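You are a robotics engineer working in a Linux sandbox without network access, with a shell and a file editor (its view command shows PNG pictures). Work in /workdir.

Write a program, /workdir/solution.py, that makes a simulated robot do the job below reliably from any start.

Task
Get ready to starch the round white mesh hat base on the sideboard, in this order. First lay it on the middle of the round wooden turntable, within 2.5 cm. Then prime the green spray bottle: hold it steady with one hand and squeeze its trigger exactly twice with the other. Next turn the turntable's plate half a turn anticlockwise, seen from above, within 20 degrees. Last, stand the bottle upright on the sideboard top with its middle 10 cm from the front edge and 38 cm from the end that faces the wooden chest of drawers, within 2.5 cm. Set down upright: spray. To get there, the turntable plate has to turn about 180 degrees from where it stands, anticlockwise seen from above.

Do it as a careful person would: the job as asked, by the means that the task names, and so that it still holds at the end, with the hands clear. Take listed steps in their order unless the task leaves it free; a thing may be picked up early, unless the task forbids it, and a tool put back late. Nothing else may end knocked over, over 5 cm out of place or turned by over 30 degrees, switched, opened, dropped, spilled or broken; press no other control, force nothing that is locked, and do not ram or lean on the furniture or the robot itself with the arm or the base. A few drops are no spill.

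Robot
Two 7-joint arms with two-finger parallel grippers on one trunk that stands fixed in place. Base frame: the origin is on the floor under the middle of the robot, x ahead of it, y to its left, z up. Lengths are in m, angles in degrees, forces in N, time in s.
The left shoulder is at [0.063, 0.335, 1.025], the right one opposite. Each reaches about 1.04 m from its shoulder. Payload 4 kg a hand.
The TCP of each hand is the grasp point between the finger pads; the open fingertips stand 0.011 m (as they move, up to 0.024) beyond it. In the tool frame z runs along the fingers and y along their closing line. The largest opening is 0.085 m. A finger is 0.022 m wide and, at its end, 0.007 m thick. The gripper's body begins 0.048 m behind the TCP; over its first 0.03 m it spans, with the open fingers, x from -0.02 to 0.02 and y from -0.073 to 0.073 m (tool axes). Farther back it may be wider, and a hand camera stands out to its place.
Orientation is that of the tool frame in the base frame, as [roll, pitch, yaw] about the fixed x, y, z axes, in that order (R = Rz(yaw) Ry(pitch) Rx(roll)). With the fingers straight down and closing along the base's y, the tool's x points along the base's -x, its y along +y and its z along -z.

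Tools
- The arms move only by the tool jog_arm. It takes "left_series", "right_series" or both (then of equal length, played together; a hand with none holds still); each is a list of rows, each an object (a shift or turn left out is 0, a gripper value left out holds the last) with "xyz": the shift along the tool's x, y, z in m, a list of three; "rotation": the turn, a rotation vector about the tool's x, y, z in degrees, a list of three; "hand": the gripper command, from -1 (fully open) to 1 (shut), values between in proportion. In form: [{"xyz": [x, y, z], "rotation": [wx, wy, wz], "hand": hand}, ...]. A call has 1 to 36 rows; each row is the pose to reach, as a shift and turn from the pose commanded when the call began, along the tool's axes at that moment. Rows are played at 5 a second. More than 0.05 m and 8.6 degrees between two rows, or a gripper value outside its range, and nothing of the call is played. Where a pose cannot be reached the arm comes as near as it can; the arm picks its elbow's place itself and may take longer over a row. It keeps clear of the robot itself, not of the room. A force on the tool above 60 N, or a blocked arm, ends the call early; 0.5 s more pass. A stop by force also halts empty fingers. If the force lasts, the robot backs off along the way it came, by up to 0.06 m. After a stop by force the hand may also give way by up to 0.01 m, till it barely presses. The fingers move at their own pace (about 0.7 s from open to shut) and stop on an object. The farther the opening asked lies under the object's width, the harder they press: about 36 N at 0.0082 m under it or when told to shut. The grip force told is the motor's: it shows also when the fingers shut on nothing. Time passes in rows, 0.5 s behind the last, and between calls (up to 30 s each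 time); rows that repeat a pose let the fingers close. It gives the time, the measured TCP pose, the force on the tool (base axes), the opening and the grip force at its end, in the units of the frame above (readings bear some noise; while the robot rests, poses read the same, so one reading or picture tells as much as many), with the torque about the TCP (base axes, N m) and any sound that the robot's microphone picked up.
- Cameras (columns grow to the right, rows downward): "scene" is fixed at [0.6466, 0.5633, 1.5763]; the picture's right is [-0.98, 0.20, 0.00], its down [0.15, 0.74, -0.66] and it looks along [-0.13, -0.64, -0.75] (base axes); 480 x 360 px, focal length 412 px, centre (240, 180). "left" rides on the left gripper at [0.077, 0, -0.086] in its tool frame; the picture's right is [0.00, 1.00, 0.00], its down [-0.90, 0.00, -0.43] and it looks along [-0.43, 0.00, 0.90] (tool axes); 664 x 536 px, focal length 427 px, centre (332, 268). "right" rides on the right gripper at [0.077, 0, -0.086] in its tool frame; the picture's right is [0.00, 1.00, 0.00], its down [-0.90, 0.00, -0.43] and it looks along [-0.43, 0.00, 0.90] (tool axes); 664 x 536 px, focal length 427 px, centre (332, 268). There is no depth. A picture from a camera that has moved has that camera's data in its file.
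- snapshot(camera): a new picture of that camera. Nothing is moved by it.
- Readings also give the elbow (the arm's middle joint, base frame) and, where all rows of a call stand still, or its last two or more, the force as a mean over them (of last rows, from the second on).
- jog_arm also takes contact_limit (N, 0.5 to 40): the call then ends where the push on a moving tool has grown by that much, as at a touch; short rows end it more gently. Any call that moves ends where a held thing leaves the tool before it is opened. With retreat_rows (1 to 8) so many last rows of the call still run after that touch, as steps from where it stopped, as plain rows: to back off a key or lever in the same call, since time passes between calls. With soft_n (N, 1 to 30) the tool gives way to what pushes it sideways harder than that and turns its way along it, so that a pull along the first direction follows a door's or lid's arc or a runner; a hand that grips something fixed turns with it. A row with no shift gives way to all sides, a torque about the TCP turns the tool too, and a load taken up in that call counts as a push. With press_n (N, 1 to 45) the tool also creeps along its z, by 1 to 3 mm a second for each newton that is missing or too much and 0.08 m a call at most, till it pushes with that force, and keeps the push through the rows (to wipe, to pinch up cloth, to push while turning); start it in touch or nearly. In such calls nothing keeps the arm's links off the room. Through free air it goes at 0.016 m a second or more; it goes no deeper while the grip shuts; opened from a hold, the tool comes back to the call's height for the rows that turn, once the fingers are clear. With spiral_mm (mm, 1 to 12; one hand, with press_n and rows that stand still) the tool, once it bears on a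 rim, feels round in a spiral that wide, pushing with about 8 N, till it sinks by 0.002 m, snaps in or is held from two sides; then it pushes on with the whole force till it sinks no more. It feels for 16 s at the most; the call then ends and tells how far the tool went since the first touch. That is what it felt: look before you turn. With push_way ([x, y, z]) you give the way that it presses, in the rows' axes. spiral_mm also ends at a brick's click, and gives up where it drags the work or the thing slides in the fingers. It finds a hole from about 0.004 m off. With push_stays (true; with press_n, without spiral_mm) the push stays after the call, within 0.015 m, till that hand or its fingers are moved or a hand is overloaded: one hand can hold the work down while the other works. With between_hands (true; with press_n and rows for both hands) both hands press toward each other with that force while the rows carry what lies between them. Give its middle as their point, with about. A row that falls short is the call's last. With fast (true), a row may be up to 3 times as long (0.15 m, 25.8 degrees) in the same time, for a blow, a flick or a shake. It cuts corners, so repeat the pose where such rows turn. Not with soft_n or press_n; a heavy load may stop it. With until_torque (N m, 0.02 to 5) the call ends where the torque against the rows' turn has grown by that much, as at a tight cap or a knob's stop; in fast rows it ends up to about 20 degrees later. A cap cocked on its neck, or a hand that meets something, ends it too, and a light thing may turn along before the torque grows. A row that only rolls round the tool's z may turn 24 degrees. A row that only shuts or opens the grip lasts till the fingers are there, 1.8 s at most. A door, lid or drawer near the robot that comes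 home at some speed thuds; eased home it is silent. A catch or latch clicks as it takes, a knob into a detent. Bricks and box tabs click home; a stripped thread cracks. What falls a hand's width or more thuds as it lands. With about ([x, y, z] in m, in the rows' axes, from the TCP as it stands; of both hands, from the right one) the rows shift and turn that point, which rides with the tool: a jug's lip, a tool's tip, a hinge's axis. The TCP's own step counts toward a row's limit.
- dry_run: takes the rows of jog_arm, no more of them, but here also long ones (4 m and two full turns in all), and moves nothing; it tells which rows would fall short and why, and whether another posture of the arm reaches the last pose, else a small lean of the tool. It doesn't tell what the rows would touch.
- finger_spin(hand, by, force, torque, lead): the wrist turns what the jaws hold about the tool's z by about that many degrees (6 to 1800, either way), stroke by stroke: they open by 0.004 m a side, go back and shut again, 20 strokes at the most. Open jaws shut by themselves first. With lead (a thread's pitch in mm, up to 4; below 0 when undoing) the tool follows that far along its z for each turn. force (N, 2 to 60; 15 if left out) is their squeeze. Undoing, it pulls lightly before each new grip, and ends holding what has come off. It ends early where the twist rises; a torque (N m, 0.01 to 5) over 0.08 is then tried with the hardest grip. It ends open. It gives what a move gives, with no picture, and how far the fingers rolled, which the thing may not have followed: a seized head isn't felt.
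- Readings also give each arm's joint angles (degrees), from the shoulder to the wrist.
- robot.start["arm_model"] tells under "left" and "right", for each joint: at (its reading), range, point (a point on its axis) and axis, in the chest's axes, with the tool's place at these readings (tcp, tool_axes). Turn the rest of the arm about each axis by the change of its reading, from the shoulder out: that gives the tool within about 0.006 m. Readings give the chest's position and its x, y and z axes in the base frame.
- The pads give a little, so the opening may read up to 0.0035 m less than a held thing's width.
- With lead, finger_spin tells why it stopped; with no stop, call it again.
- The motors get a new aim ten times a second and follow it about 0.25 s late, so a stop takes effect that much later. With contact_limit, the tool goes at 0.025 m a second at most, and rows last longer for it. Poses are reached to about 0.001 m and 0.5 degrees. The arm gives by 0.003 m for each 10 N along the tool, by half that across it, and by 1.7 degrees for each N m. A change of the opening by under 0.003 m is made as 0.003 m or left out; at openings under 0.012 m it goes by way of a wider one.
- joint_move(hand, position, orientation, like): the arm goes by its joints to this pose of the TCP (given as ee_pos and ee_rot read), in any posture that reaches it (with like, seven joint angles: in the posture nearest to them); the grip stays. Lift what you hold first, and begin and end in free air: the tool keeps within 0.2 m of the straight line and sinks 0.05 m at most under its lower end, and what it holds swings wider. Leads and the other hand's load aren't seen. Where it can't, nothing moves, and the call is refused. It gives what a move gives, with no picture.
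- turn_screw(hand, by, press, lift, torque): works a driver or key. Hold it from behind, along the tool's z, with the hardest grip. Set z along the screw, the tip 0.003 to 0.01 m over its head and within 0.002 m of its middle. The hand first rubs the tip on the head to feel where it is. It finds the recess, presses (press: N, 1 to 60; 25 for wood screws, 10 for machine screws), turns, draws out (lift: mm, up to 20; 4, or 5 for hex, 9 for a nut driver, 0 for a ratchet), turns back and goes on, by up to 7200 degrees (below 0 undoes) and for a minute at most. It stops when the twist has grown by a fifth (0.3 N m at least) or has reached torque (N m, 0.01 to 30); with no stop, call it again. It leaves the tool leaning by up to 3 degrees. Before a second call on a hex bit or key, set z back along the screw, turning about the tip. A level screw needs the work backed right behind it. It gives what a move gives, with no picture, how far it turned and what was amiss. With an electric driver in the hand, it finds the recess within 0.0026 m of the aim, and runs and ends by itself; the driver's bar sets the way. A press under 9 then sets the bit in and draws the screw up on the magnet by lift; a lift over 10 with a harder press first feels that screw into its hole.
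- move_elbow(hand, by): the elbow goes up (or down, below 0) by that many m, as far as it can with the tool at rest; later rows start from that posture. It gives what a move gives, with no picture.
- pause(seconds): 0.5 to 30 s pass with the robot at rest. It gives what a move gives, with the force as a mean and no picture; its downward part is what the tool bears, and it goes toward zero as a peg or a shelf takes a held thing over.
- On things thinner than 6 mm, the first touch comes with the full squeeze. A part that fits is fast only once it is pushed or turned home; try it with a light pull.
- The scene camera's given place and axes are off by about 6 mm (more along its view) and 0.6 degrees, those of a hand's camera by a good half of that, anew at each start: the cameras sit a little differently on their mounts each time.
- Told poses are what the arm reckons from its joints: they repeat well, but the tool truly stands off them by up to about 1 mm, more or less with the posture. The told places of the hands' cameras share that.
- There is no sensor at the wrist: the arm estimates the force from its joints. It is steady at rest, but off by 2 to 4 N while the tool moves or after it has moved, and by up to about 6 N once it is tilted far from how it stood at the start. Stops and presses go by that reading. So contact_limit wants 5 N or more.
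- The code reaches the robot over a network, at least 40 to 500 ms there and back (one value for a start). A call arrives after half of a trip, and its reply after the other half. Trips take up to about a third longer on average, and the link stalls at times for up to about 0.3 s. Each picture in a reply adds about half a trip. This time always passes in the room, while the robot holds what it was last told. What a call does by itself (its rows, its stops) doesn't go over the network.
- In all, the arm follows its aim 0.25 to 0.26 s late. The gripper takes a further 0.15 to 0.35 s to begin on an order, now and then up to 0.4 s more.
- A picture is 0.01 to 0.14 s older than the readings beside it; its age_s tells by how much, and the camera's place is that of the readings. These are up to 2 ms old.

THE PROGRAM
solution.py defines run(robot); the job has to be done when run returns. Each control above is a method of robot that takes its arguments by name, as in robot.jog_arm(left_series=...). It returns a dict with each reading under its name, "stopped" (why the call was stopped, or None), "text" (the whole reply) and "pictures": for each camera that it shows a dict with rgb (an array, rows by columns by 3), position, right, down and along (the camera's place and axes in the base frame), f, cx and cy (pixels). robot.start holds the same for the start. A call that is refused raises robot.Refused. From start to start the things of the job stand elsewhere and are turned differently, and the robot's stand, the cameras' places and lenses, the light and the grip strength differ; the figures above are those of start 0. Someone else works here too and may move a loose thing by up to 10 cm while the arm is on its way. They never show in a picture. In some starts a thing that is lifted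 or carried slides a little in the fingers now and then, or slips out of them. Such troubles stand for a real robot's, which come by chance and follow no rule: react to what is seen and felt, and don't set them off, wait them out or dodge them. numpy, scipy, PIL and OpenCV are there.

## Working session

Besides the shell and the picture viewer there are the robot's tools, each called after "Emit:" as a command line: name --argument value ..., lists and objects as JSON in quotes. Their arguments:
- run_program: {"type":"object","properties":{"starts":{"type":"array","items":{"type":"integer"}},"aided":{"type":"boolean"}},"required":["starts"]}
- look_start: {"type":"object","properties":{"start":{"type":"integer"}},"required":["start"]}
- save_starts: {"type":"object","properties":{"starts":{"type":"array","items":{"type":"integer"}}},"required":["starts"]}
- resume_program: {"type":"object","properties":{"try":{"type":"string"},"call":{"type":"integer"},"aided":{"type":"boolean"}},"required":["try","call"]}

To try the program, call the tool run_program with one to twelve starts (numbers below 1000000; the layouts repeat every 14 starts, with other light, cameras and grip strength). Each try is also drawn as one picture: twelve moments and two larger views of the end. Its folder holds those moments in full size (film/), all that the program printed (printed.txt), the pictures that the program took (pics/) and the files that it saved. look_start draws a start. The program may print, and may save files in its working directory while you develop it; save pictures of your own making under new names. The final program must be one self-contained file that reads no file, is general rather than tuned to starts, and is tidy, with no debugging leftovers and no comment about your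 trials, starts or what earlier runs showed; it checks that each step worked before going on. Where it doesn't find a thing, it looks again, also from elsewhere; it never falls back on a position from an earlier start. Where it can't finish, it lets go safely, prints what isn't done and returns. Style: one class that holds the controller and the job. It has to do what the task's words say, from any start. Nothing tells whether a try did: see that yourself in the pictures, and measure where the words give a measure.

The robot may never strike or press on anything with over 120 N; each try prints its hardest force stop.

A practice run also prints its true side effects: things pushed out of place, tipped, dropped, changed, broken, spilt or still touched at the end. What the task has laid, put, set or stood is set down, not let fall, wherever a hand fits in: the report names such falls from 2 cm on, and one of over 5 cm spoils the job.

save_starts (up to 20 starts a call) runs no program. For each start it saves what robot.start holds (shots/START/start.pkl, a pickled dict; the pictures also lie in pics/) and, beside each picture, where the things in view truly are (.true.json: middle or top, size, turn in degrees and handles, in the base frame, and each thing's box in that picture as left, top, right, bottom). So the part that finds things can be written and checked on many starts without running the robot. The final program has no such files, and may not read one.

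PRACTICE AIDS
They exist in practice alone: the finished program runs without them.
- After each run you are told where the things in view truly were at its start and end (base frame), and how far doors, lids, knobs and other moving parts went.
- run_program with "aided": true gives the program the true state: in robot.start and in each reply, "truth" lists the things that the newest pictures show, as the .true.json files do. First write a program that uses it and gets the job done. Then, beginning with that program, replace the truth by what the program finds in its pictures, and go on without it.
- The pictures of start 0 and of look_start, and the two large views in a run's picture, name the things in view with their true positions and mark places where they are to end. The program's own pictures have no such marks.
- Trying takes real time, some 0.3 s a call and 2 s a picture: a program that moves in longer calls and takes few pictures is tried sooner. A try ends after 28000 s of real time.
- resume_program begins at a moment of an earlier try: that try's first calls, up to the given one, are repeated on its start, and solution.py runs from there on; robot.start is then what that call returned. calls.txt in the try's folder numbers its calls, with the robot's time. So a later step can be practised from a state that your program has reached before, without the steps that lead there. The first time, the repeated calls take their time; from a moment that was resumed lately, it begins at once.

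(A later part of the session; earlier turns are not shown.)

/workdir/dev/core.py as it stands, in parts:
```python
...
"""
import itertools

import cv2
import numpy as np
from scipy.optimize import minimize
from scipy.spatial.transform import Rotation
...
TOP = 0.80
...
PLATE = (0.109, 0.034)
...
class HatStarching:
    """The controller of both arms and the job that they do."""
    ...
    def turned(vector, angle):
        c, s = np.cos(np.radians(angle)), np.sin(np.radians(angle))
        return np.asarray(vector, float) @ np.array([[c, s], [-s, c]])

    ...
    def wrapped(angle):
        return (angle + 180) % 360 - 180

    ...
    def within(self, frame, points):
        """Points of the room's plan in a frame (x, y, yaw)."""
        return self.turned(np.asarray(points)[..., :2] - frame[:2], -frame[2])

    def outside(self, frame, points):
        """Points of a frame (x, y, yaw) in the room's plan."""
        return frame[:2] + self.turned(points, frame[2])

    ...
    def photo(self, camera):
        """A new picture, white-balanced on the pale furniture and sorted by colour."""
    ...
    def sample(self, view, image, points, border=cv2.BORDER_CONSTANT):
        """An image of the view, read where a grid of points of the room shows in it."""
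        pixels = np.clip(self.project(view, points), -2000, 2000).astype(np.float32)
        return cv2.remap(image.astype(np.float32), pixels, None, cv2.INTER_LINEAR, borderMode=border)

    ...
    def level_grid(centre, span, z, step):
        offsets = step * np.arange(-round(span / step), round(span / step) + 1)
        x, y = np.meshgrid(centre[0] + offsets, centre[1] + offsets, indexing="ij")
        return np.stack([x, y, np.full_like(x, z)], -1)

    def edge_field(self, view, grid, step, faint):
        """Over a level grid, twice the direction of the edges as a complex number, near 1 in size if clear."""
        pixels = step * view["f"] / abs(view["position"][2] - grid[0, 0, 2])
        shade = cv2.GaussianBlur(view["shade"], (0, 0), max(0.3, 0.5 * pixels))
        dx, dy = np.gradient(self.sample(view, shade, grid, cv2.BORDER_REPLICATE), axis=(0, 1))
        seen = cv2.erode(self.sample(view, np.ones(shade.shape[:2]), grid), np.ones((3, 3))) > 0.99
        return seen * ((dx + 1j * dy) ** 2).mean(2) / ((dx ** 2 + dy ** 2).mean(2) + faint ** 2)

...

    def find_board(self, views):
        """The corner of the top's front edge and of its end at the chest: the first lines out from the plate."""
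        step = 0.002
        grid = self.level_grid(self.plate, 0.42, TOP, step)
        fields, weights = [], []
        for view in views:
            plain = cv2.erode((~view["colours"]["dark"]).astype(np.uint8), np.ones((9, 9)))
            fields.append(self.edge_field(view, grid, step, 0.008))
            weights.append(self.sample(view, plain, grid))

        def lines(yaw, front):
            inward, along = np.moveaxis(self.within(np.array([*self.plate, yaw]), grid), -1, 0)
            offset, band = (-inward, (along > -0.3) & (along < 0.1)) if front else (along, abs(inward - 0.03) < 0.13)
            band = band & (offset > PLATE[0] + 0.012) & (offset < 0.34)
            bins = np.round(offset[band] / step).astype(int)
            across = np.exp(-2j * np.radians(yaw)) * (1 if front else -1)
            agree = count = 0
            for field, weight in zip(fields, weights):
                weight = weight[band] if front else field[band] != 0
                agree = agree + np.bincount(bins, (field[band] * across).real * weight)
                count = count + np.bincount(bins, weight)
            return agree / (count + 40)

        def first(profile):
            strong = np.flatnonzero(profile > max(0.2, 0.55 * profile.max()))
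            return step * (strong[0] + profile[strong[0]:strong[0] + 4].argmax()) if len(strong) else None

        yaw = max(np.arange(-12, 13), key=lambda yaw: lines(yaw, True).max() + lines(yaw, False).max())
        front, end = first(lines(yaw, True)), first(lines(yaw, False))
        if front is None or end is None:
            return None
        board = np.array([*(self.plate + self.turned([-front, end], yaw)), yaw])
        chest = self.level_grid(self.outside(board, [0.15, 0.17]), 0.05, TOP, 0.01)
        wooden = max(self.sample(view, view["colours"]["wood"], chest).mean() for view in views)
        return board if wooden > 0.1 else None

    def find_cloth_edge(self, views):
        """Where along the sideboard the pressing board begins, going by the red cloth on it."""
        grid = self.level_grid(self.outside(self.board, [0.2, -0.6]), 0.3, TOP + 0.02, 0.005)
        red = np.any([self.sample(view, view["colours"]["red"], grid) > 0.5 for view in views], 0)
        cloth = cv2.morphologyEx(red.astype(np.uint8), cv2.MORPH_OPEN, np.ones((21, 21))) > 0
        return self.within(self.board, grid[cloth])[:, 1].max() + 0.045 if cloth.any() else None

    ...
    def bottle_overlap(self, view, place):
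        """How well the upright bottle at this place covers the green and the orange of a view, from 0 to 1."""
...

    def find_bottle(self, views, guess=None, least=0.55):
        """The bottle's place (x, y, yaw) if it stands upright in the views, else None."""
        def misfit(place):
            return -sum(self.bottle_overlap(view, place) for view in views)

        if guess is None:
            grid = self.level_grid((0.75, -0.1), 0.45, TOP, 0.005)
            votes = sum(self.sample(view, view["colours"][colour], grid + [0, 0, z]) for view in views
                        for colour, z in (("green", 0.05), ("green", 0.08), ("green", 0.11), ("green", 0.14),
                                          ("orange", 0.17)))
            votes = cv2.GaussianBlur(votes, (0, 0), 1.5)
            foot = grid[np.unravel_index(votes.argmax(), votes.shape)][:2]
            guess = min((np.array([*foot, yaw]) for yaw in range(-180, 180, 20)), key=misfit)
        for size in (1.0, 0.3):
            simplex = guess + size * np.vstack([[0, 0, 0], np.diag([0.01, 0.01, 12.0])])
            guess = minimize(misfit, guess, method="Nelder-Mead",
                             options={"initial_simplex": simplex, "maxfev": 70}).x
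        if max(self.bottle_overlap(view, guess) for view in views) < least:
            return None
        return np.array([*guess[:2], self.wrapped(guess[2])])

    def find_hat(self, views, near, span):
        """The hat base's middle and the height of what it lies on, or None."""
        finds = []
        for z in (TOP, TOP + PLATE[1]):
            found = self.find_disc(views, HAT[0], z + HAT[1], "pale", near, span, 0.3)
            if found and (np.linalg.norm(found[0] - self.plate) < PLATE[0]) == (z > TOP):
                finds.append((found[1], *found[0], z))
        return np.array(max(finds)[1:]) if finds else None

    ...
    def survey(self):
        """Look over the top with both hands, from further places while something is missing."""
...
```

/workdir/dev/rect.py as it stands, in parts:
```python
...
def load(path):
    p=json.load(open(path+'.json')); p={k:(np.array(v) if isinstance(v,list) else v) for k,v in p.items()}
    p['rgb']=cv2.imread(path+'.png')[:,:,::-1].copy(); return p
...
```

View /workdir/dev/m.png

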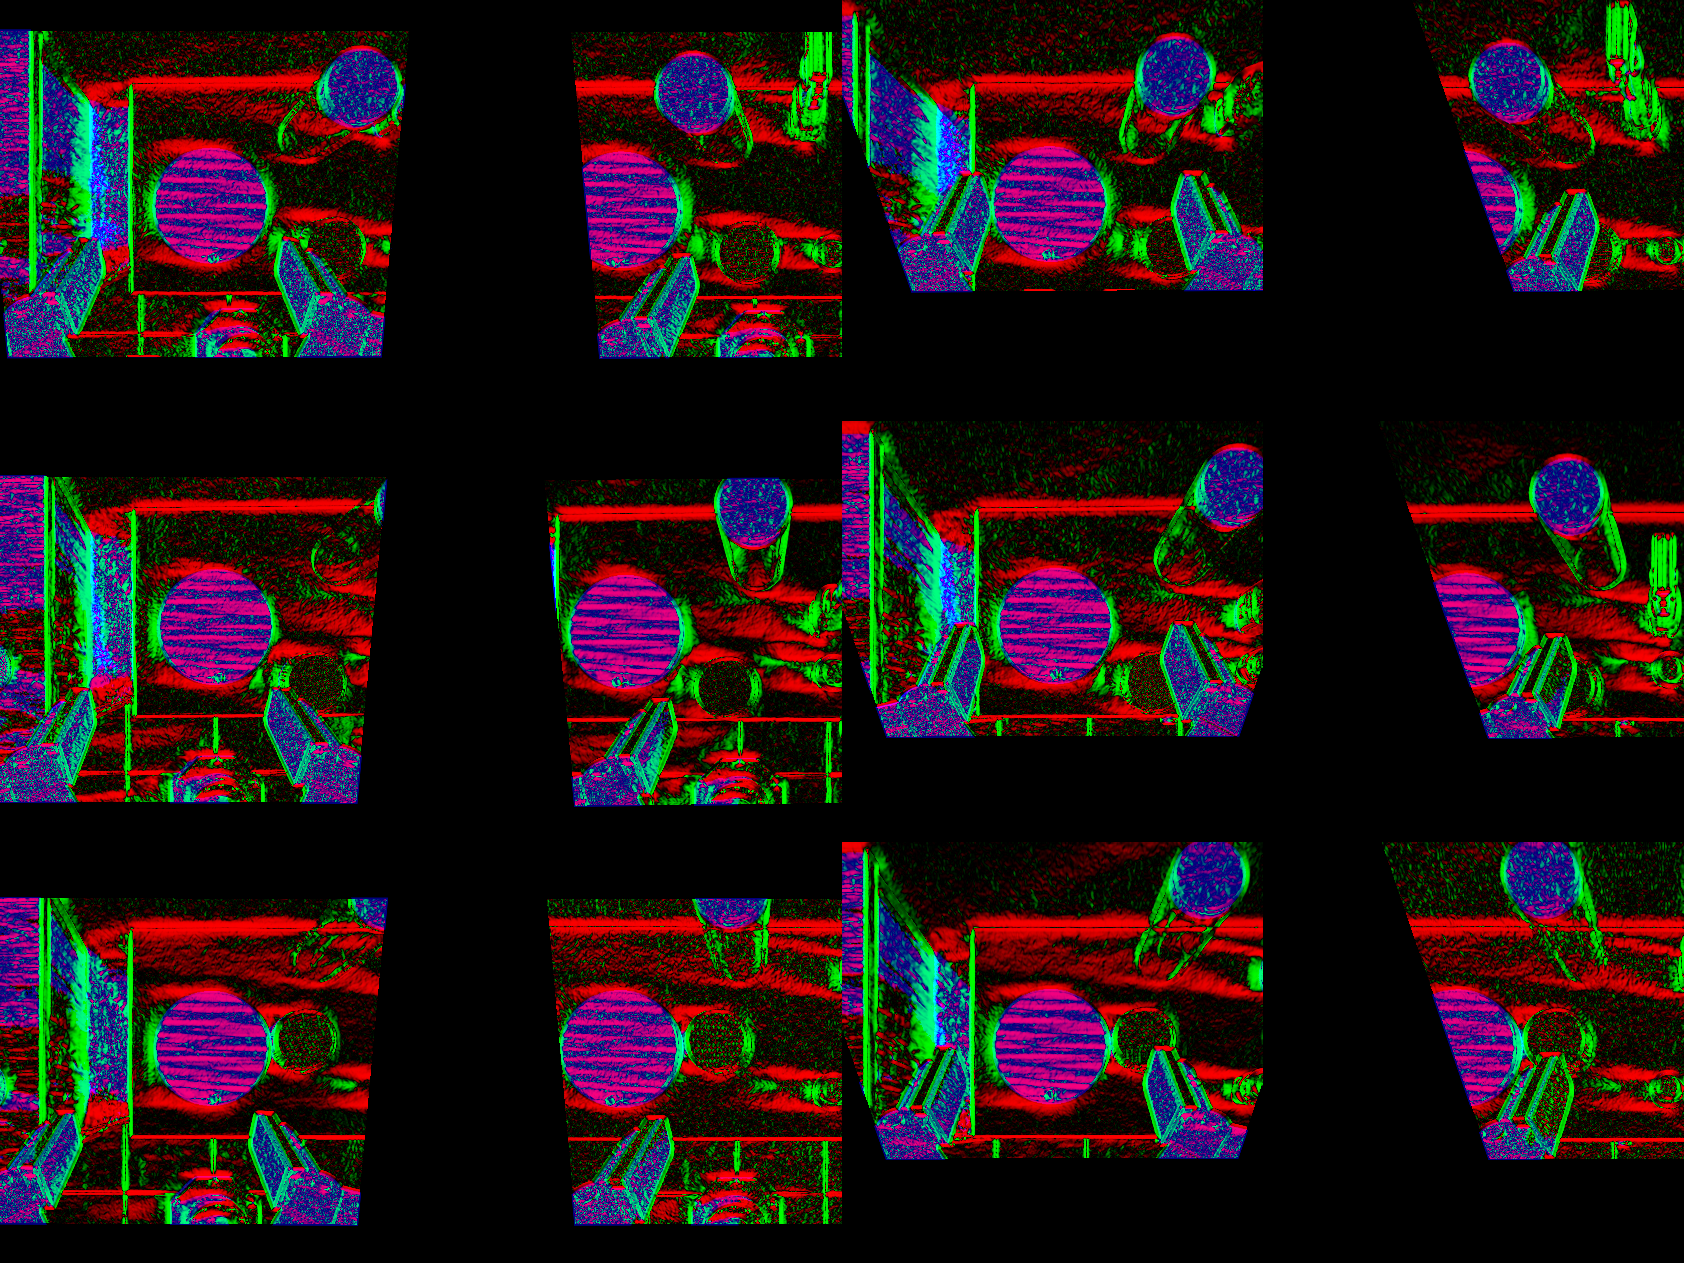

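```bash
cd /workdir; python3 - <<'E'
import re
s=open('dev/core.py').read()
s=s.replace("""            return agree / (count + 40)
""","""            profile = np.maximum(agree / (count + 40), 0)
            return profile - grey_opening(profile, 11, mode="nearest")
""")
s=s.replace("from scipy.optimize import minimize","from scipy.ndimage import grey_opening\nfrom scipy.optimize import minimize")
s=s.replace("""        def first(profile):
""","""        def first(profile):
            if DBG: print(np.round(profile[58:130]*10).astype(int).tolist())
""")
s=s.replace("import itertools\n","import itertools\nDBG=0\n")
s=s.replace("[0.15, 0.17]), 0.05, TOP, 0.01)","[0.2, 0.25]), 0.1, TOP, 0.01)")
s=s.replace("        return board if wooden > 0.1 else None","        if DBG: print(wooden)\n        return board if wooden > 0.1 else None")
open('dev/core.py','w').write(s)
E
cat > dev/t5.py <<'E'
import pickle,glob,numpy as np,cv2,sys,time
sys.path.insert(0,'/workdir/dev')
import core
from core import *
core.DBG=1
class Fake:
    def __init__(s,start): s.start=start
    def snapshot(s,camera): return {'pictures':{camera:s.pic}}
fs=sorted(glob.glob('/workdir/runs/*_start1[01]?/survey.pkl'),key=lambda f:f.split('start')[1])
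for f in fs:
    d=pickle.load(open(f,'rb')); T=d['T']; r=Fake(d['start']); j=HatStarching(r); V=[]
    for tag,c,p in d['pics']: r.pic=p; V.append(j.photo(c))
    P=np.array(T['turntable']['top'][:2]); j.plate=P
    b=j.find_board(V)
    print(f.split('start')[1][:3],None if b is None else (np.round((b[:2]-P-[-.17,.16])*1000),b[2]))
E
python3 dev/t5.py | tr -d ' ,'
```

```text
[000111111000000000000000332033300011221100000000000001122211000023232010]
[000110101100010001115665510000000000010001100000000111000000001111010000]
0.2897822
100(array([4.-2.])np.float64(0.0))
[000211000000000000000000012322144100000000000000000000000000001122221110]
[000222222100011000114677621001100000001211100111100000000000022222221100]
0.22397605
101(array([-0.2.])np.float64(0.0))
[000100000000000000000012346521000000000000001111110000000011122210000000]
[000100000000001256762110100001100001111001000010000000000222211110000000]
0.3935414
102(array([5.-5.])np.float64(-1.0))
[000000000000000000000000001343100000000000000000011111100000001122222100]
[000221111000000000113677500001000000011111000010011000100000000001111110]
0.3738352
103(array([-2.2.])np.float64(0.0))
[000000000000000000000000125532220000000000000000000000000000011211111000]
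[000221000000011246665200000101101000011111010000000000000000121121110000]
0.37036076
104(array([2.-8.])np.float64(0.0))
[000111110000000000000000026886000000000000000000000000000000011100000000]
[000111000110000026776311000000110000001111110000000000000011112111100000]
0.3125465
105(array([-2.-8.])np.float64(0.0))
[000100000000000000000001122333430111101100000000000000000000000000000000]
[000111111000000002237777600001111100001111111100001000000000000011111111]
0.39109445
106(array([-0.-4.])np.float64(0.0))
[000111111000000000000000002477310000000000000000000000000111000112111100]
[000322211110000000111777761000000011001110000000000000000000001222111100]
0.37234047
107(array([-4.2.])np.float64(0.0))
[000211110000000000000000000377500000011221111010011000001211101100145343]
[000111000000000135676520000000122111000000000000000000001222221100000000]
0.15826291
108(array([-2.-6.])np.float64(0.0))
[000111111000000000000000013322221000000000000000000001000000000122222100]
[000000000000001124677520000000110100000111001112110000000000012222211100]
0.45662823
109(array([-3.-9.])np.float64(1.0))
[000111110000000000000000045774311000000000000000000000000000112320000000]
[000110000000100000003888851000000000000000000000010010000000000011111110]
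0.26994756
110(array([-2.0.])np.float64(0.0))
[000000000000000000000001111344320211110000000000000000000000000000000000]
[000000000000000010157763000000000111100100000000111111100000002222222110]
0.4389726
111(array([-4.-4.])np.float64(0.0))
[000000000000000000000000013311111100000000000000000000000000000000000000]
[000111110000000011477760000110011100221100010000000000000012221121100000]
0.29865763
112(array([-0.-6.])np.float64(0.0))
[000111000000000000000000123324430000000000111221000000000001111111000000]
[000112222110000000111788851100000000000010100000001011111000000000111111]
0.44029683
113(array([-4.0.])np.float64(0.0))
```

```bash
cd /workdir; python3 - <<'E'
s=open('dev/core.py').read()
a=s.index("    def find_board(self, views):"); b=s.index("    def find_cloth_edge")
new='''    def find_board(self, views):
        """The corner of the top's front edge and of its end at the chest: the first lines out from the plate."""
        step = 0.002
        grid = self.level_grid(self.plate, 0.40, TOP, step)
        fields = [self.edge_field(view, grid, step, 0.008) for view in views]
        plain = [self.sample(view, cv2.erode(np.uint8(~view["colours"]["dark"]), np.ones((9, 9))), grid)
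                 for view in views]

        def lines(yaw, front):
            """For each view, how clear a thin line is at each distance from the plate's middle."""
            inward, along = np.moveaxis(self.within(np.array([*self.plate, yaw]), grid), -1, 0)
            offset, band = (-inward, (along > -0.3) & (along < 0.1)) if front else (along, abs(inward - 0.03) < 0.13)
            band = band & (offset > PLATE[0]) & (offset < 0.32)
            bins = np.round(offset[band] / step).astype(int)
            across = np.exp(-2j * np.radians(yaw)) * (1 if front else -1)
            profiles = []
            for field, unhidden in zip(fields, plain):
                weight = unhidden[band] if front else field[band] != 0
                agree = np.bincount(bins, (field[band] * across).real * weight)
                profiles.append(np.maximum(agree, 0) / (np.bincount(bins, weight) + 30))
            profiles = np.array(profiles)
            profiles[:, :bins.min()] = profiles[:, [bins.min()]]
            return profiles - grey_opening(profiles, (1, 11), mode="nearest")

        def first(profiles):
            joint = np.sort(grey_dilation(profiles, (1, 7)), 0)[-2:].mean(0)
            if DBG: print(np.round(joint[55:140]*10).astype(int).tolist())
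            strong = np.flatnonzero(joint > max(0.25, 0.65 * joint.max()))
            if len(strong) == 0:
                return None
            window = np.arange(strong[0], min(strong[0] + 11, len(joint)))
            return step * np.average(window, weights=(profiles[:, window] ** 4).sum(0))

        yaw = max(np.arange(-12, 13), key=lambda yaw: sum(lines(yaw, front).max(1).sum() for front in (True, False)))
        front, end = first(lines(yaw, True)), first(lines(yaw, False))
        if front is None or end is None:
            return None
        board = np.array([*(self.plate + self.turned([-front, end], yaw)), yaw])
        chest = self.level_grid(self.outside(board, [0.2, 0.25]), 0.1, TOP, 0.01)
        wooden = max(self.sample(view, view["colours"]["wood"], chest).mean() for view in views)
        if DBG: print(wooden)
        return board if wooden > 0.03 else None

'''
s=s[:a]+new+s[b:]
s=s.replace("import grey_opening","import grey_dilation, grey_opening")
open('dev/core.py','w').write(s)
E
python3 dev/t5.py | tr -d ' ,'
```

```text
[1111111111111111111112235555777774454223333321111000011222222222223444443332222222211]
[1111111111000111111145555555554100000001111111111111111111211112222222111111100000000]
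0.27009815
100(array([1.-0.])np.float64(0.0))
[0000000000000000000000001256666788766662000000000000000000000111122222221111111122234]
[1222222211111111111146666666665111111112222222111111111111111111111111111100000000000]
0.234375
101(array([-4.0.])np.float64(0.0))
[0000000000000110000111113366666666665211001111122222221110011222333333311000000002444]
[0011111111111112666666666411111111111111111111111111112111233333222221100000000000000]
0.4120983
102(array([-1.-10.])np.float64(0.0))
[0000000000000000000000000135666666543211111111111111111111110012222222222221100024444]
[1112222222111113444577777777776211222112222222111111111111111111111222222111111100000]
0.37389058
103(array([-2.-1.])np.float64(0.0))
[0000000000001111000011112477777777666510011111111111100000000112222222111111000123344]
[0011111111111124567777776653111111111111111111112222222221111112222211111000000000000]
0.35753924
104(array([-2.-8.])np.float64(0.0))
[0000000000000000000000000267888888861111111110100000000000000011111111000000000024444]
[0000000000111111266666666663111111111111222222211100001111112222211111111100000000000]
0.30601394
105(array([-1.-7.])np.float64(0.0))
[0000000000000000000011112355566666655444443333111110011111111110000001111111111110001]
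[1111112111111111144577777777776111111122222222211111111111112222222222211111100000000]
0.3674488
106(array([-2.-1.])np.float64(0.0))
[0000011111111000000000000125777777774110000011111110000011111112222222222222111112444]
[0122222222111111101116677777777510111111111111111111111100111111111111111110000000000]
0.3753233
107(array([-3.2.])np.float64(0.0))
[0000000000000000011111110013777777774111222222211111111112222222111444444443321111111]
[0000000000000111356777777765211222222221111111110000111111222211111110000000000000000]
0.1569852
108(array([-3.-6.])np.float64(0.0))
[0000000001110000000000001566666655442111111111111111111000001122333333333222111123444]
[0000000000001222246777777776311111111111111112222222222110000112222222221111100000000]
0.46238795
109(array([1.-5.])np.float64(0.0))
[0000000001111100000000011677888888776311111111111111111000001123333333100000000134555]
[1111111111122222222137888888888511111111111111111111111111111111111111111111100000000]
0.27465323
110(array([-1.1.])np.float64(0.0))
[0000000000000000011111111123455555544444433211111111111111111111111111111111110000000]
[1111111111111111112777777777631111111111111111111111112222122112222222211111000000000]
0.43881536
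111(array([-5.-3.])np.float64(0.0))
[0000000000000000000000012355555555443333333332110011111111011111111111111111111000000]
[1111122221111111125777777777611111112222222211111111111111112222221111110000000000000]
0.29646534
112(array([-2.-4.])np.float64(0.0))
[0000000001111111111111113355577777777511111122222222211000011112222221110000012223455]
[1111112222222211111127777777777511111111111111111111111111111111111222222211110000000]
0.44593698
113(array([-4.1.])np.float64(0.0))
```

```bash
cd /workdir; cat > dev/t6.py <<'E'
import pickle,glob,numpy as np,cv2,sys,time
sys.path.insert(0,'/workdir/dev')
import core
from core import *
class Fake:
    def __init__(s,start): s.start=start
    def snapshot(s,camera): return {'pictures':{camera:s.pic}}
fs=sorted(glob.glob('/workdir/runs/*_start1[01]?/survey.pkl'),key=lambda f:f.split('start')[1])
out=[]
for f in fs:
    d=pickle.load(open(f,'rb')); T=d['T']; r=Fake(d['start']); j=HatStarching(r); V=[]
    for tag,c,p in d['pics']: r.pic=p; V.append(j.photo(c))
    S=np.array(T['starch spray']['centre'])+[.0095,0,0]; tr=np.array([*S[:2],0])
    grid = j.level_grid((0.75, -0.1), 0.45, TOP, 0.005)
    votes = sum(j.sample(view, view["colours"][colour], grid + [0, 0, z]) for view in V
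                        for colour, z in (("green", 0.05), ("green", 0.08), ("green", 0.11), ("green", 0.14),
                                          ("orange", 0.17)))
    votes = cv2.GaussianBlur(votes, (0, 0), 1.5)
    foot = grid[np.unravel_index(votes.argmax(), votes.shape)][:2]
    b=j.find_bottle(V,tr,0)
    print(f.split('start')[1][:3],np.round((foot-S[:2])*1000),np.round((b-tr)*[1000,1000,1]),[round(float(j.bottle_overlap(v,b)),2) for v in V],[int(v['colours']['orange'].sum()) for v in V],[int(v['colours']['green'].sum()) for v in V])
    if f.split('start')[1][:3] in('100','102','105','113'):
        row=[]
        for v in V:
            im=v['rgb'].copy(); im[v['colours']['orange']]=(255,0,255); im[v['colours']['green']]=(0,255,255); row.append(im)
        out.append(np.hstack(row))
cv2.imwrite('dev/m.png',cv2.resize(np.vstack(out)[:,:,::-1],None,fx=.6,fy=.6,interpolation=cv2.INTER_AREA))
E
python3 dev/t6.py
```

```text
100 [-30.   6.] [-1. -3. -2.] [0.26, 0.81, 0.75, 0.78] [0, 825, 1277, 747] [1163, 2631, 3616, 2451]
101 [-21.   2.] [-4. -3. -3.] [0.05, 0.77, 0.77, 0.74] [0, 907, 1266, 655] [177, 2937, 3613, 2347]
102 [-40.   2.] [-1. -0. -0.] [0.3, 0.82, 0.69, 0.79] [0, 543, 1322, 828] [2176, 3282, 3517, 2497]
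103 [-32.  -0.] [  2. -10.  -4.] [0.0, 0.83, 0.39, 0.79] [0, 478, 0, 628] [80, 4649, 2985, 2307]
104 [-32.   5.] [-5. -1. -2.] [0.0, 0.74, 0.37, 0.7] [26, 993, 0, 376] [171, 2690, 3357, 1507]
105 [-38.   4.] [-2.  0. -5.] [0.0, 0.81, 0.57, 0.73] [0, 1161, 820, 503] [0, 3338, 4133, 2114]
106 [-16.   4.] [-3. -3. -4.] [0.0, 0.86, 0.81, 0.77] [0, 800, 385, 530] [168, 4083, 3901, 2166]
107 [-20.   4.] [-1.  2. -2.] [0.29, 0.82, 0.76, 0.78] [0, 946, 1271, 738] [1159, 3039, 3534, 2385]
108 [-15.  -0.] [-2.  1.  3.] [0.62, 0.83, 0.73, 0.82] [1856, 1343, 768, 1246] [2298, 3576, 2595, 3383]
109 [-11.   6.] [ 2.  1. -3.] [0.0, 0.8, 0.41, 0.81] [74, 1615, 0, 600] [203, 4492, 3504, 2224]
110 [-11.  11.] [-0. -3. -3.] [0.0, 0.85, 0.37, 0.81] [0, 1944, 0, 649] [120, 4708, 2400, 2326]
111 [-34.   3.] [-4.  0. -0.] [0.15, 0.67, 0.66, 0.66] [25, 482, 1089, 427] [600, 1595, 4279, 2230]
112 [-32.   6.] [ 1. -1. -3.] [0.0, 0.81, 0.42, 0.78] [0, 1414, 0, 488] [0, 3692, 4262, 2085]
113 [-38.   4.] [-1.  2.  2.] [0.1, 0.79, 0.77, 0.81] [0, 304, 1253, 663] [351, 3394, 3293, 2271]
```

View /workdir/dev/m.png

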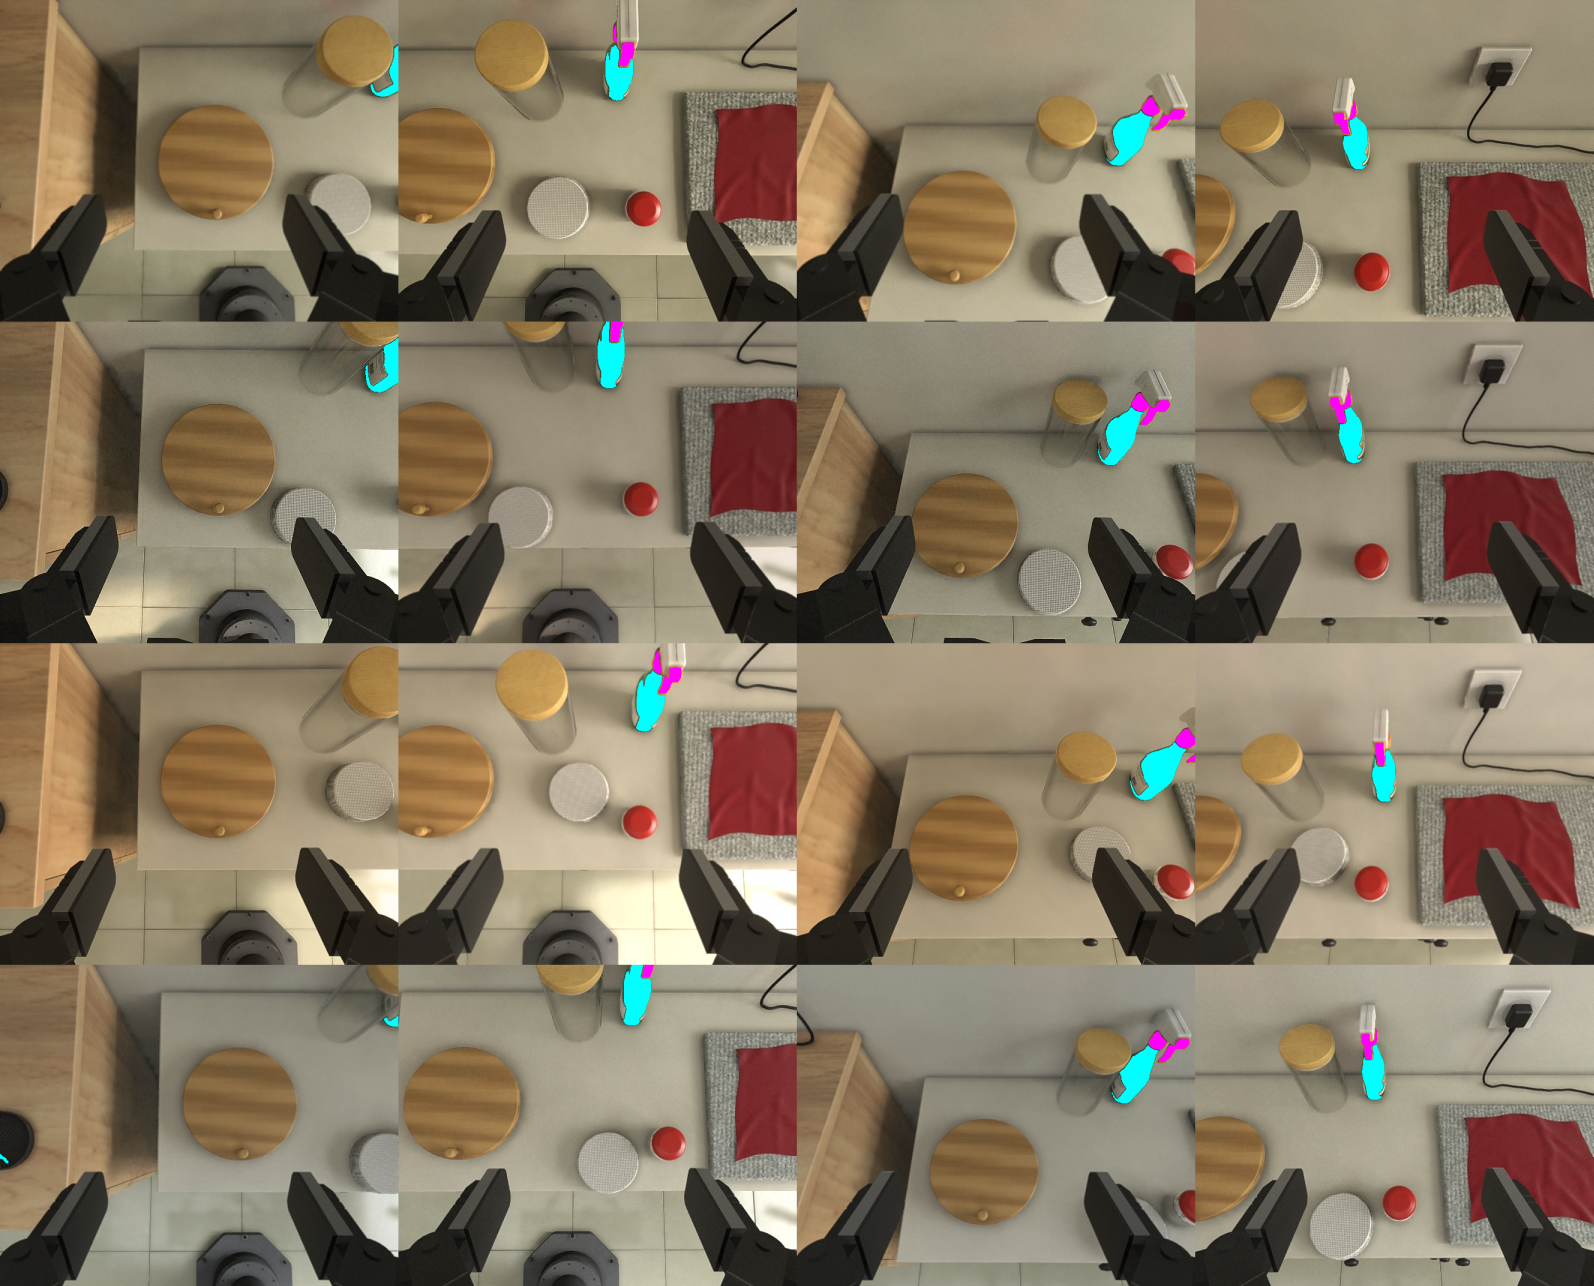

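```bash
cd /workdir; python3 - <<'E'
s=open('dev/core.py').read()
a=s.index("    def find_bottle(self"); b=s.index("    def find_hat")
new='''    def find_bottle(self, views, guess=None):
        """The bottle's place (x, y, yaw) if it stands upright in the views, else None."""
        def fitted(place, size, tries):
            simplex = place + size * np.vstack([[0, 0, 0], np.diag([0.01, 0.01, 12.0])])
            return minimize(lambda place: -sum(self.bottle_overlap(view, place) for view in views), place,
                            method="Nelder-Mead", options={"initial_simplex": simplex, "maxfev": tries})

        guesses = [guess]
        if guess is None:
            grid = self.level_grid((0.75, -0.1), 0.45, TOP, 0.005)
            votes = sum(self.sample(view, view["colours"]["green"], grid + [0, 0, z])
                        for view in views for z in np.arange(0.01, 0.13, 0.02))
            votes = cv2.GaussianBlur(votes, (0, 0), 3)
            foot = grid[np.unravel_index(votes.argmax(), votes.shape)][:2]
            guesses = [np.array([*foot, yaw]) for yaw in range(-180, 180, 45)]
        rough = min((fitted(guess, 1.5, 30) for guess in guesses), key=lambda fit: fit.fun)
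        place = fitted(fitted(rough.x, 1.0, 50).x, 0.3, 50).x
        if max(self.bottle_overlap(view, place) for view in views) < 0.58:
            return None
        return np.array([*place[:2], self.wrapped(place[2])])

'''
s=s[:a]+new+s[b:]
s=s.replace("""            if DBG: print(np.round(joint[55:140]*10).astype(int).tolist())
""","").replace("        if DBG: print(wooden)\n","").replace("DBG=0\n","")
open('dev/core.py','w').write(s)
E
python3 dev/t4.py | sed 's/np.float64//g'
```

```text
100 None 3.4s P [5, 1] B [1, 0] 0.0 J [1, -1] T [-3, -3] H [0, -1] S [-1, -3] (-2, [(0.26), (0.81), (0.75), (0.79)]) K -179 C -0.65 [0.87, 0.77, 0.89, 0.68, 0.76, 0.63]
101 None 3.4s P [-6, 0] B [-4, 0] 0.0 J [-2, -2] T [-1, -1] H [-5, -1] S [-4, -2] (-2, [(0.05), (0.78), (0.75), (0.74)]) K -179 C -0.65 [0.87, 0.78, 0.87, 0.65, 0.73, 0.67]
102 None 3.4s P [2, -6] B [-1, -10] 0.0 J [1, -2] T [-2, 0] H [1, -2] S [-2, 0] (0, [(0.31), (0.81), (0.7), (0.78)]) K 179 C -0.64 [0.87, 0.74, 0.9, 0.71, 0.71, 0.64]
103 None 3.4s P [1, -3] B [-2, -1] 0.0 J [-2, -7] T [-4, -6] H [0, -6] S [2, -10] (-3, [(0.0), (0.84), (0.4), (0.78)]) K -178 C -0.67 [0.83, 0.75, 0.87, 0.67, 0.75, 0.67]
104 None 3.2s P [-1, -5] B [-2, -8] 0.0 J [-12, -3] T [-6, 0] H [-4, -5] S [-5, 0] (0, [(0.0), (0.74), (0.37), (0.7)]) K -179 C -0.64 [0.87, 0.71, 0.86, 0.69, 0.77, 0.64]
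105 None 3.3s P [0, -6] B [-1, -7] 0.0 J [-1, -1] T [-1, 2] H [0, 1] S [-2, 0] (-4, [(0.0), (0.8), (0.57), (0.74)]) K -179 C -0.64 [0.86, 0.77, 0.9, 0.75, 0.75, 0.63]
106 None 3.3s P [-3, -1] B [-2, -2] 0.0 J [-4, -2] T [-3, 3] H [0, 0] S [-3, -3] (-5, [(0.0), (0.86), (0.8), (0.77)]) K -179 C -0.64 [0.87, 0.75, 0.89, 0.67, 0.77, 0.66]
107 None 3.1s P [-2, 2] B [-3, 2] 0.0 J [-2, 2] T [-3, 5] H [-2, 2] S [-2, 2] (-2, [(0.29), (0.82), (0.77), (0.78)]) K -179 C -0.65 [0.87, 0.77, 0.88, 0.69, 0.72, 0.6]
108 None 3.1s P [-4, -3] B [-3, -6] 0.0 J [-6, 0] T [-2, -2] H [-3, -1] S [-2, 1] (3, [(0.62), (0.82), (0.73), (0.82)]) K -178 C -0.64 [0.85, 0.77, 0.89, 0.73, 0.74, 0.71]
109 None 3.0s P [1, -1] B [-4, -9] 1.0 J [2, 4] T [-2, 4] H [2, 2] S [3, 0] (-3, [(0.0), (0.82), (0.41), (0.8)]) K -178 C -0.64 [0.86, 0.78, 0.85, 0.56, 0.76, 0.66]
110 None 3.0s P [1, 4] B [-1, 1] 0.0 J [1, 4] T [-3, 1] H [0, 3] S [0, -3] (-3, [(0.0), (0.84), (0.37), (0.81)]) K -179 C -0.65 [0.86, 0.75, 0.88, 0.64, 0.76, 0.67]
111 None 3.2s P [-1, -2] B [-3, -3] 0.0 J [-1, -3] T [-5, 2] H [-2, -2] S [-4, 0] (1, [(0.14), (0.66), (0.68), (0.66)]) K -180 C -0.65 [0.83, 0.8, 0.87, 0.7, 0.76, 0.65]
112 None 3.3s P [1, -2] B [-1, -4] 0.0 J [1, 1] T [-1, 1] H [2, 0] S [1, -1] (-3, [(0.0), (0.82), (0.42), (0.78)]) K -180 C -0.65 [0.88, 0.79, 0.89, 0.64, 0.74, 0.58]
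113 None 3.6s P [-3, 2] B [-5, 1] 0.0 J [-3, 2] T [2, 2] H [3, 1] S [-1, 1] (0, [(0.1), (0.79), (0.77), (0.8)]) K -179 C -0.65 [0.87, 0.72, 0.9, 0.71, 0.76, 0.69]
```

```bash
cd /workdir; ls runs | head -40; ls runs/008_start* | head -30; for d in runs/00[678]_start*; do echo $d; wc -l $d/printed.txt; done
```

```text
002_start6
003_start7
004_start0
005_start0
006_start4
007_start8
008_start100
008_start101
008_start102
008_start103
008_start104
008_start105
008_start106
009_start107
009_start108
009_start109
009_start110
009_start111
009_start112
009_start113
runs/008_start100:
calls.txt
film
film.png
pics
printed.txt
solution.py
survey.pkl

runs/008_start101:
calls.txt
film
film.png
pics
printed.txt
solution.py
survey.pkl

runs/008_start102:
calls.txt
film
film.png
pics
printed.txt
solution.py
survey.pkl

runs/008_start103:
calls.txt
film
runs/006_start4
45 runs/006_start4/printed.txt
runs/007_start8
25 runs/007_start8/printed.txt
runs/008_start100
0 runs/008_start100/printed.txt
runs/008_start101
0 runs/008_start101/printed.txt
runs/008_start102
0 runs/008_start102/printed.txt
runs/008_start103
0 runs/008_start103/printed.txt
runs/008_start104
0 runs/008_start104/printed.txt
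runs/008_start105
0 runs/008_start105/printed.txt
runs/008_start106
0 runs/008_start106/printed.txt
```

```bash
cd /workdir; for d in runs/005_start0 runs/007_start8; do echo == $d; sed -n '/^def run/,$p' $d/solution.py; done; cut -c1-200 runs/005_start0/printed.txt | head -60; python3 -c "
import pickle
d=pickle.load(open('shots/0/start.pkl','rb'))
print([j['range'] for j in d['arm_model']['left']['joints']] if 'joints' in d['arm_model']['left'] else d['arm_model']['left'])
print([j['range'] for j in d['arm_model']['right']['joints']])
"
```

```text
== runs/005_start0
def run(robot):
    b=B(robot); b.T.update({t['name']:t for t in robot.start['truth']})
    b.move({'left':pose([0.45,0.25,1.2],0,0,-90),'right':pose([0.45,-0.25,1.2],0,0,90)})
    b.move({'left':pose([0.58,0.2,1.17],0,30,0),'right':pose([0.58,-0.18,1.17],0,30,0)})
    b.snap('left');b.snap('right')
    H=A(b.T['buckram hat base']['centre']); H[2]=0.8; T=A(b.T['turntable']['top']); gap=0.028
    def pair(c,r,phi=0,pitch=20,lean=15):
        out={}
        for h,sg in(('left',1),('right',-1)):
            v=A([0,0,0,pitch,-sg*lean,sg*90.]); R=att(v)
            corner=R@A([-0.011,0,tip(gap)])
            v[:3]=c+A([0,sg*r,0.014])-corner; out[h]=v
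        return out
    b.move(pair(H+[0,0,0.15],0.075),gap={'left':gap,'right':gap})
    b.snap('left');b.snap('right'); H=A(b.T['buckram hat base']['centre']); H[2]=0.8
    b.move(pair(H,0.075),step=0.02)
    for r in(0.058,0.056,0.055,0.054,0.053,0.052):
        b.move(pair(H,r),step=0.003); p=robot.pause(seconds=0.5); print(r,p['left_mean force'] if 'left_mean force' in p else p['left_wrist_force'],p['right_wrist_force'])
    b.snap('left');b.snap('scene'); print(b.T['buckram hat base'])
    b.move(pair(H+[0,0,0.047],r),step=0.01)
    b.snap('left'); print(b.T['buckram hat base'])
    b.move(pair(T+[0,0,0.013],r),step=0.015)
    b.snap('left'); b.snap('scene'); print(b.T['buckram hat base'])
    b.move(pair(T+[0,0,0.001],r),step=0.004)
    b.move(pair(T+[0,0,0.001],0.072),step=0.004)
    b.move(pair(T+[0,0,0.12],0.08))
    b.snap('left');print(b.T['buckram hat base'])
== runs/007_start8
def run(robot):
    b=B(robot); b.T.update({t['name']:t for t in robot.start['truth']}); b.verbose=False
    b.move({'left':pose([0.5,0.2,1.1],0,0,-90),'right':pose([0.5,-0.2,1.1],0,0,90)})
    def hat():
        b.snap('left'); t=b.T['buckram hat base']; return t['centre'],t['tilt'],t['foot_top_z']
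    gap,pitch,lean,hz=0.0,10,25,0.016
    def pair(c,r):
        out={}
        for h,sg in(('left',1),('right',-1)):
            v=A([0,0,0,pitch,-sg*lean,-sg*90.]); R=att(v)
            corner=R@A([0.011,0,tip(gap)])
            v[:3]=c+A([0,sg*r,hz])-corner; out[h]=v
        return out
    def st():
        o=[]
        for h in('left','right'):
            R=Rot.from_euler('xyz',b.last[h+'_ee_rot'],degrees=True).as_matrix()
            o.append((np.round(A(b.last[h+'_ee_pos'])+R@A([0.011,0,tip(gap)]),4).tolist(),np.round(Rot.from_matrix(R@att(b.cmd[h]).T).as_rotvec(degrees=True),1).tolist(),b.last[h+'_wrist_force']))
        return o
    H=A(b.T['buckram hat base']['centre']); H[2]=0.8
    b.move(pair(H+[0,0,0.08],0.072),gap={'left':gap,'right':gap},n=4)
    b.move(pair(H,0.068),step=0.02)
    b.move({'left':pair(H,0.052)['left']},step=0.003); print(st(),hat())
    b.move({'left':pair(H,0.068)['left']},step=0.005)
    b.move({'right':pair(H,0.052)['right']},step=0.003); print(st(),hat())
    H=A(b.T['buckram hat base']['centre']); H[2]=0.8
    for r in (0.06,0.056,0.053,0.05,0.047,0.044,0.041):
        b.move(pair(H,r),step=0.003); print('r',r,st())
    print(hat()); b.snap('scene')
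    b.move(pair(H+[0,0,0.047],r),step=0.01); print(st(),hat())
    b.move(pair(H+[0.06,-0.06,0.047],r),step=0.012); print(st())
    b.move(pair(H+[0.0,0,0.047],r),step=0.012); print(st(),hat())
    b.move(pair(H+[0,0,0.001],r),step=0.008)
    b.move(pair(H+[0,0,0.001],0.062),step=0.004); print('down',hat())
    H=A(b.T['buckram hat base']['centre']); H[2]=0.8
    b.move(pair(H,0.057),step=0.003)
    b.verbose=True
    def carry(shifts):
        about=att(b.cmd['right']).T@((b.cmd['left'][:3]+b.cmd['right'][:3])/2-b.cmd['right'][:3])
        rows={h+'_series':[{'xyz':(att(b.cmd[h]).T@A(s)).tolist()} for s in shifts] for h in b.cmd}
        b.last=robot.jog_arm(**rows,between_hands=True,press_n=6,about=about.tolist())
        print({k:v for k,v in b.last.items() if k not in robot.start},b.last['stopped'])
        for h in b.cmd: b.sync(h)
        print(st(),hat())
    carry([[0,0,0]]*8)
    carry([[0,0,0.009*k] for k in range(1,6)]+[[0.01*k,-0.01*k,0.045] for k in range(1,7)])
    carry([[-0.01*k,0.01*k,0] for k in range(1,7)]+[[-0.06,0.06,-0.009*k] for k in range(1,6)])
    b.move(pair(H+[0,0,0.001],0.068),step=0.004); print('down',hat())
    b.move(pair(H+[0,0,0.08],0.072))
l t3.0 e [-0.2, 0.2, 0.3] [0.4498, 0.2502, 1.2003] F [1.1, -1.3, -1.4] g 0.0852 0.1 q [22, 13, 15, 64, -4, 104, 82] 
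r t3.0 e [-0.3, 0.1, 0.0] [0.4497, -0.2499, 1.2] F [1.1, 0.5, -0.6] g 0.0852 0.0 q [-5, 14, -23, 64, 6, 103, 73] 
l t6.5 e [0.1, -0.4, 0.2] [0.5801, 0.1996, 1.1702] F [1.0, 0.3, -0.4] g 0.0852 0.0 q [40, 10, 26, 81, 4, 61, -17] 
r t6.5 e [-0.2, 0.1, 0.0] [0.5798, -0.1799, 1.17] F [0.5, 0.0, 0.3] g 0.0852 0.1 q [13, 12, -12, 78, 16, 63, -28] 
l t10.6 e [-0.0, -0.0, -0.2] [0.6186, 0.0955, 0.9821] F [1.2, -0.5, -0.7] g 0.0281 0.1 q [38, 29, 30, 88, -34, 46, -85] 
r t10.6 e [0.1, 0.0, 0.7] [0.6187, -0.0875, 0.983] F [1.0, 0.1, -0.2] g 0.0276 0.0 q [19, 28, -1, 87, -11, 42, -103] 
l t13.6 e [-0.2, 0.1, 0.1] [0.6184, 0.0956, 0.8324] F [1.5, 1.2, -0.8] g 0.0281 0.1 q [30, 40, 16, 99, -47, 24, -68] 
r t13.6 e [0.4, 0.1, 0.1] [0.619, -0.0874, 0.8324] F [0.5, 0.3, 0.8] g 0.0276 0.0 q [16, 41, -5, 97, -12, 19, -99] 
l t15.5 e [-0.2, 0.4, 0.4] [0.6184, 0.0789, 0.8327] F [1.1, 1.0, -0.2] g 0.0281 0.1 q [32, 41, 18, 98, -47, 25, -71] 
r t15.5 e [0.7, -0.3, -0.1] [0.6193, -0.0708, 0.8322] F [1.2, -0.2, 1.1] g 0.0276 0.0 q [19, 41, -4, 96, -12, 19, -100] 
0.058 [1.11, 0.99, -0.22] [1.3, 0.0, 1.0]
l t17.6 e [0.5, 0.7, 0.6] [0.6191, 0.0772, 0.8329] F [1.2, 2.4, 1.0] g 0.0281 0.1 q [32, 41, 18, 97, -47, 25, -72] 
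r t17.6 e [0.2, -0.6, 0.1] [0.6188, -0.0691, 0.8324] F [1.6, -0.7, 0.4] g 0.0276 0.1 q [19, 41, -4, 96, -12, 19, -101] 
0.056 [1.22, 2.02, 0.8] [1.2, -0.1, 0.6]
l t19.9 e [0.1, 1.0, 0.3] [0.6187, 0.0765, 0.8326] F [1.2, 3.0, 0.5] g 0.0281 0.0 q [32, 41, 18, 97, -47, 25, -72] 
r t19.9 e [0.4, -1.0, 0.3] [0.619, -0.0685, 0.8326] F [1.4, -1.2, 1.2] g 0.0276 0.1 q [20, 41, -4, 96, -12, 20, -101] 
0.055 [1.12, 2.58, 0.32] [1.3, -0.1, 0.9]
l t22.0 e [-0.4, 0.9, 0.4] [0.6182, 0.0754, 0.8327] F [1.4, 3.2, -0.8] g 0.0281 0.1 q [33, 41, 18, 97, -47, 25, -72] 
r t22.0 e [0.5, -0.9, 0.3] [0.6191, -0.0674, 0.8326] F [1.1, -0.9, 0.7] g 0.0276 0.1 q [20, 41, -3, 96, -12, 20, -101] 
0.054 [1.45, 2.67, -0.79] [1.1, 0.3, 0.6]
l t24.2 e [0.4, 0.8, -0.1] [0.619, 0.0743, 0.8322] F [1.3, 3.8, 0.2] g 0.0281 0.1 q [33, 41, 18, 97, -47, 25, -72] 
r t24.2 e [0.5, -0.5, 0.3] [0.6191, -0.066, 0.8326] F [0.5, -1.6, 0.6] g 0.0276 0.0 q [20, 41, -3, 96, -12, 20, -101] 
0.053 [1.13, 3.4, -0.24] [0.7, -0.5, 0.7]
l t26.4 e [0.2, 1.1, 0.2] [0.6188, 0.0736, 0.8325] F [1.2, 4.0, -0.2] g 0.0281 0.0 q [33, 41, 18, 97, -47, 25, -72] 
r t26.4 e [1.0, -0.8, 0.4] [0.6196, -0.0653, 0.8327] F [1.3, -1.9, 0.7] g 0.0276 0.0 q [20, 41, -3, 96, -12, 20, -101] 
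0.052 [1.14, 3.66, -0.24] [1.2, -1.2, 0.9]
{'name': 'buckram hat base', 'centre': [0.625, 0.004, 0.815], 'size': [0.12, 0.12, 0.029], 'yaw': 176.0, 'tilt': 0, 'foot_top_z': [0.8, 0.83]}
l t30.0 e [-0.3, 0.4, -0.1] [0.6183, 0.0729, 0.8792] F [0.8, 3.2, -0.5] g 0.0281 0.1 q [37, 38, 25, 95, -43, 32, -77] 
r t30.0 e [-0.2, -0.5, 0.5] [0.6184, -0.065, 0.8798] F [1.0, -3.0, 0.4] g 0.0276 0.1 q [22, 37, -1, 94, -12, 26, -102] 
{'name': 'buckram hat base', 'centre': [0.625, 0.004, 0.861], 'size': [0.12, 0.12, 0.029], 'yaw': 175.0, 'tilt': 2, 'foot_top_z': [0.844, 0.878]}
l t34.0 e [0.7, 0.8, -0.2] [0.7433, 0.2593, 0.8791] F [0.9, 2.0, -1.3] g 0.0281 0.1 q [10, 47, 22, 74, -44, 48, -62] 
r t34.0 e [0.4, -0.2, 0.3] [0.743, 0.1213, 0.8796] F [0.7, -0.7, -0.1] g 0.0276 0.2 q [35, 64, 8, 35, -11, 57, -119] 
{'name': 'buckram hat base', 'centre': [0.751, 0.19, 0.858], 'size': [0.12, 0.12, 0.029], 'yaw': 175.0, 'tilt': 10, 'foot_top_z': [0.833, 0.884]}
l t36.1 e [0.3, 0.4, -0.4] [0.7429, 0.2589, 0.8669] F [2.5, 2.2, 0.0] g 0.0281 0.1 q [10, 48, 21, 75, -44, 47, -61] 
r t36.1 e [-0.2, -0.1, -0.2] [0.7424, 0.1214, 0.8671] F [1.3, -1.3, 1.4] g 0.0276 0.1 q [35, 64, 8, 37, -11, 55, -118] 
l t38.1 e [0.1, -0.3, -0.3] [0.7427, 0.2782, 0.867] F [2.4, -0.4, 0.1] g 0.0281 0.1 q [8, 48, 21, 74, -44, 48, -59] 
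r t38.1 e [0.1, -0.3, 0.6] [0.7427, 0.1012, 0.8679] F [0.3, 0.4, -0.2] g 0.0276 0.1 q [34, 62, 8, 42, -12, 52, -116] 
l t39.5 e [-0.1, 1.2, -0.5] [0.7425, 0.2877, 0.9858] F [0.7, -0.8, -1.0] g 0.0281 0.0 q [8, 42, 25, 64, -38, 62, -68] 
r t39.5 e [-0.0, -0.1, -0.2] [0.7426, 0.0934, 0.9861] F [1.3, -0.8, 1.4] g 0.0276 0.0 q [33, 59, 9, 27, -11, 70, -118] 
{'name': 'buckram hat base', 'centre': [0.75, 0.19, 0.848], 'size': [0.12, 0.12, 0.029], 'yaw': 175.0, 'tilt': 0, 'foot_top_z': [0.834, 0.863]}
{'at': [31.45, 2.8, 0.49, 75.43, -0.03, 101.77, 149.0], 'range': [[-175.0, 175.0], [-126.0, 126.0], [-175.0, 175.0], [2.0, 145.0], [-175.0, 175.0], [-117.0, 117.0], [-175.0, 175.0]], 'point': [[0.06, 0.33, -0.1284], [0.0628, 0.3346, 0.0], [0.0749, 0.3347, 0.2101], [0.0804, 0.3238, 0.4203], [0.2521, 0.2134, 0.4628], [0.3409, 0.1599, 0.4844], [0.3408, 0.1597, 0.3169]], 'axis': [[0.0, 0.0, -1.0], [0.5217, 0.8531, 0.0], [0.0416, -0.0255, 0.9988], [0.5144, 0.8576, 0.0004], [0.8395, -0.5036, 0.204], [0.5145, 0.8575, -0.0001], [-0.0001, -0.0001, -1.0]], 'slides': [False, False, False, False, False, False, False], 'tcp': [0.3408, 0.1597, 0.1749], 'tool_axes': [[-1.0, -0.0006, 0.0001], [-0.0006, 1.0, -0.0001], [-0.0001, -0.0001, -1.0]]}Traceback (most recent call last):
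  File "<string>", line 5, in <module>
    print([j['range'] for j in d['arm_model']['right']['joints']])
                               ~~~~~~~~~~~~~~~~~~~~~~~^^^^^^^^^^
KeyError: 'joints'
```

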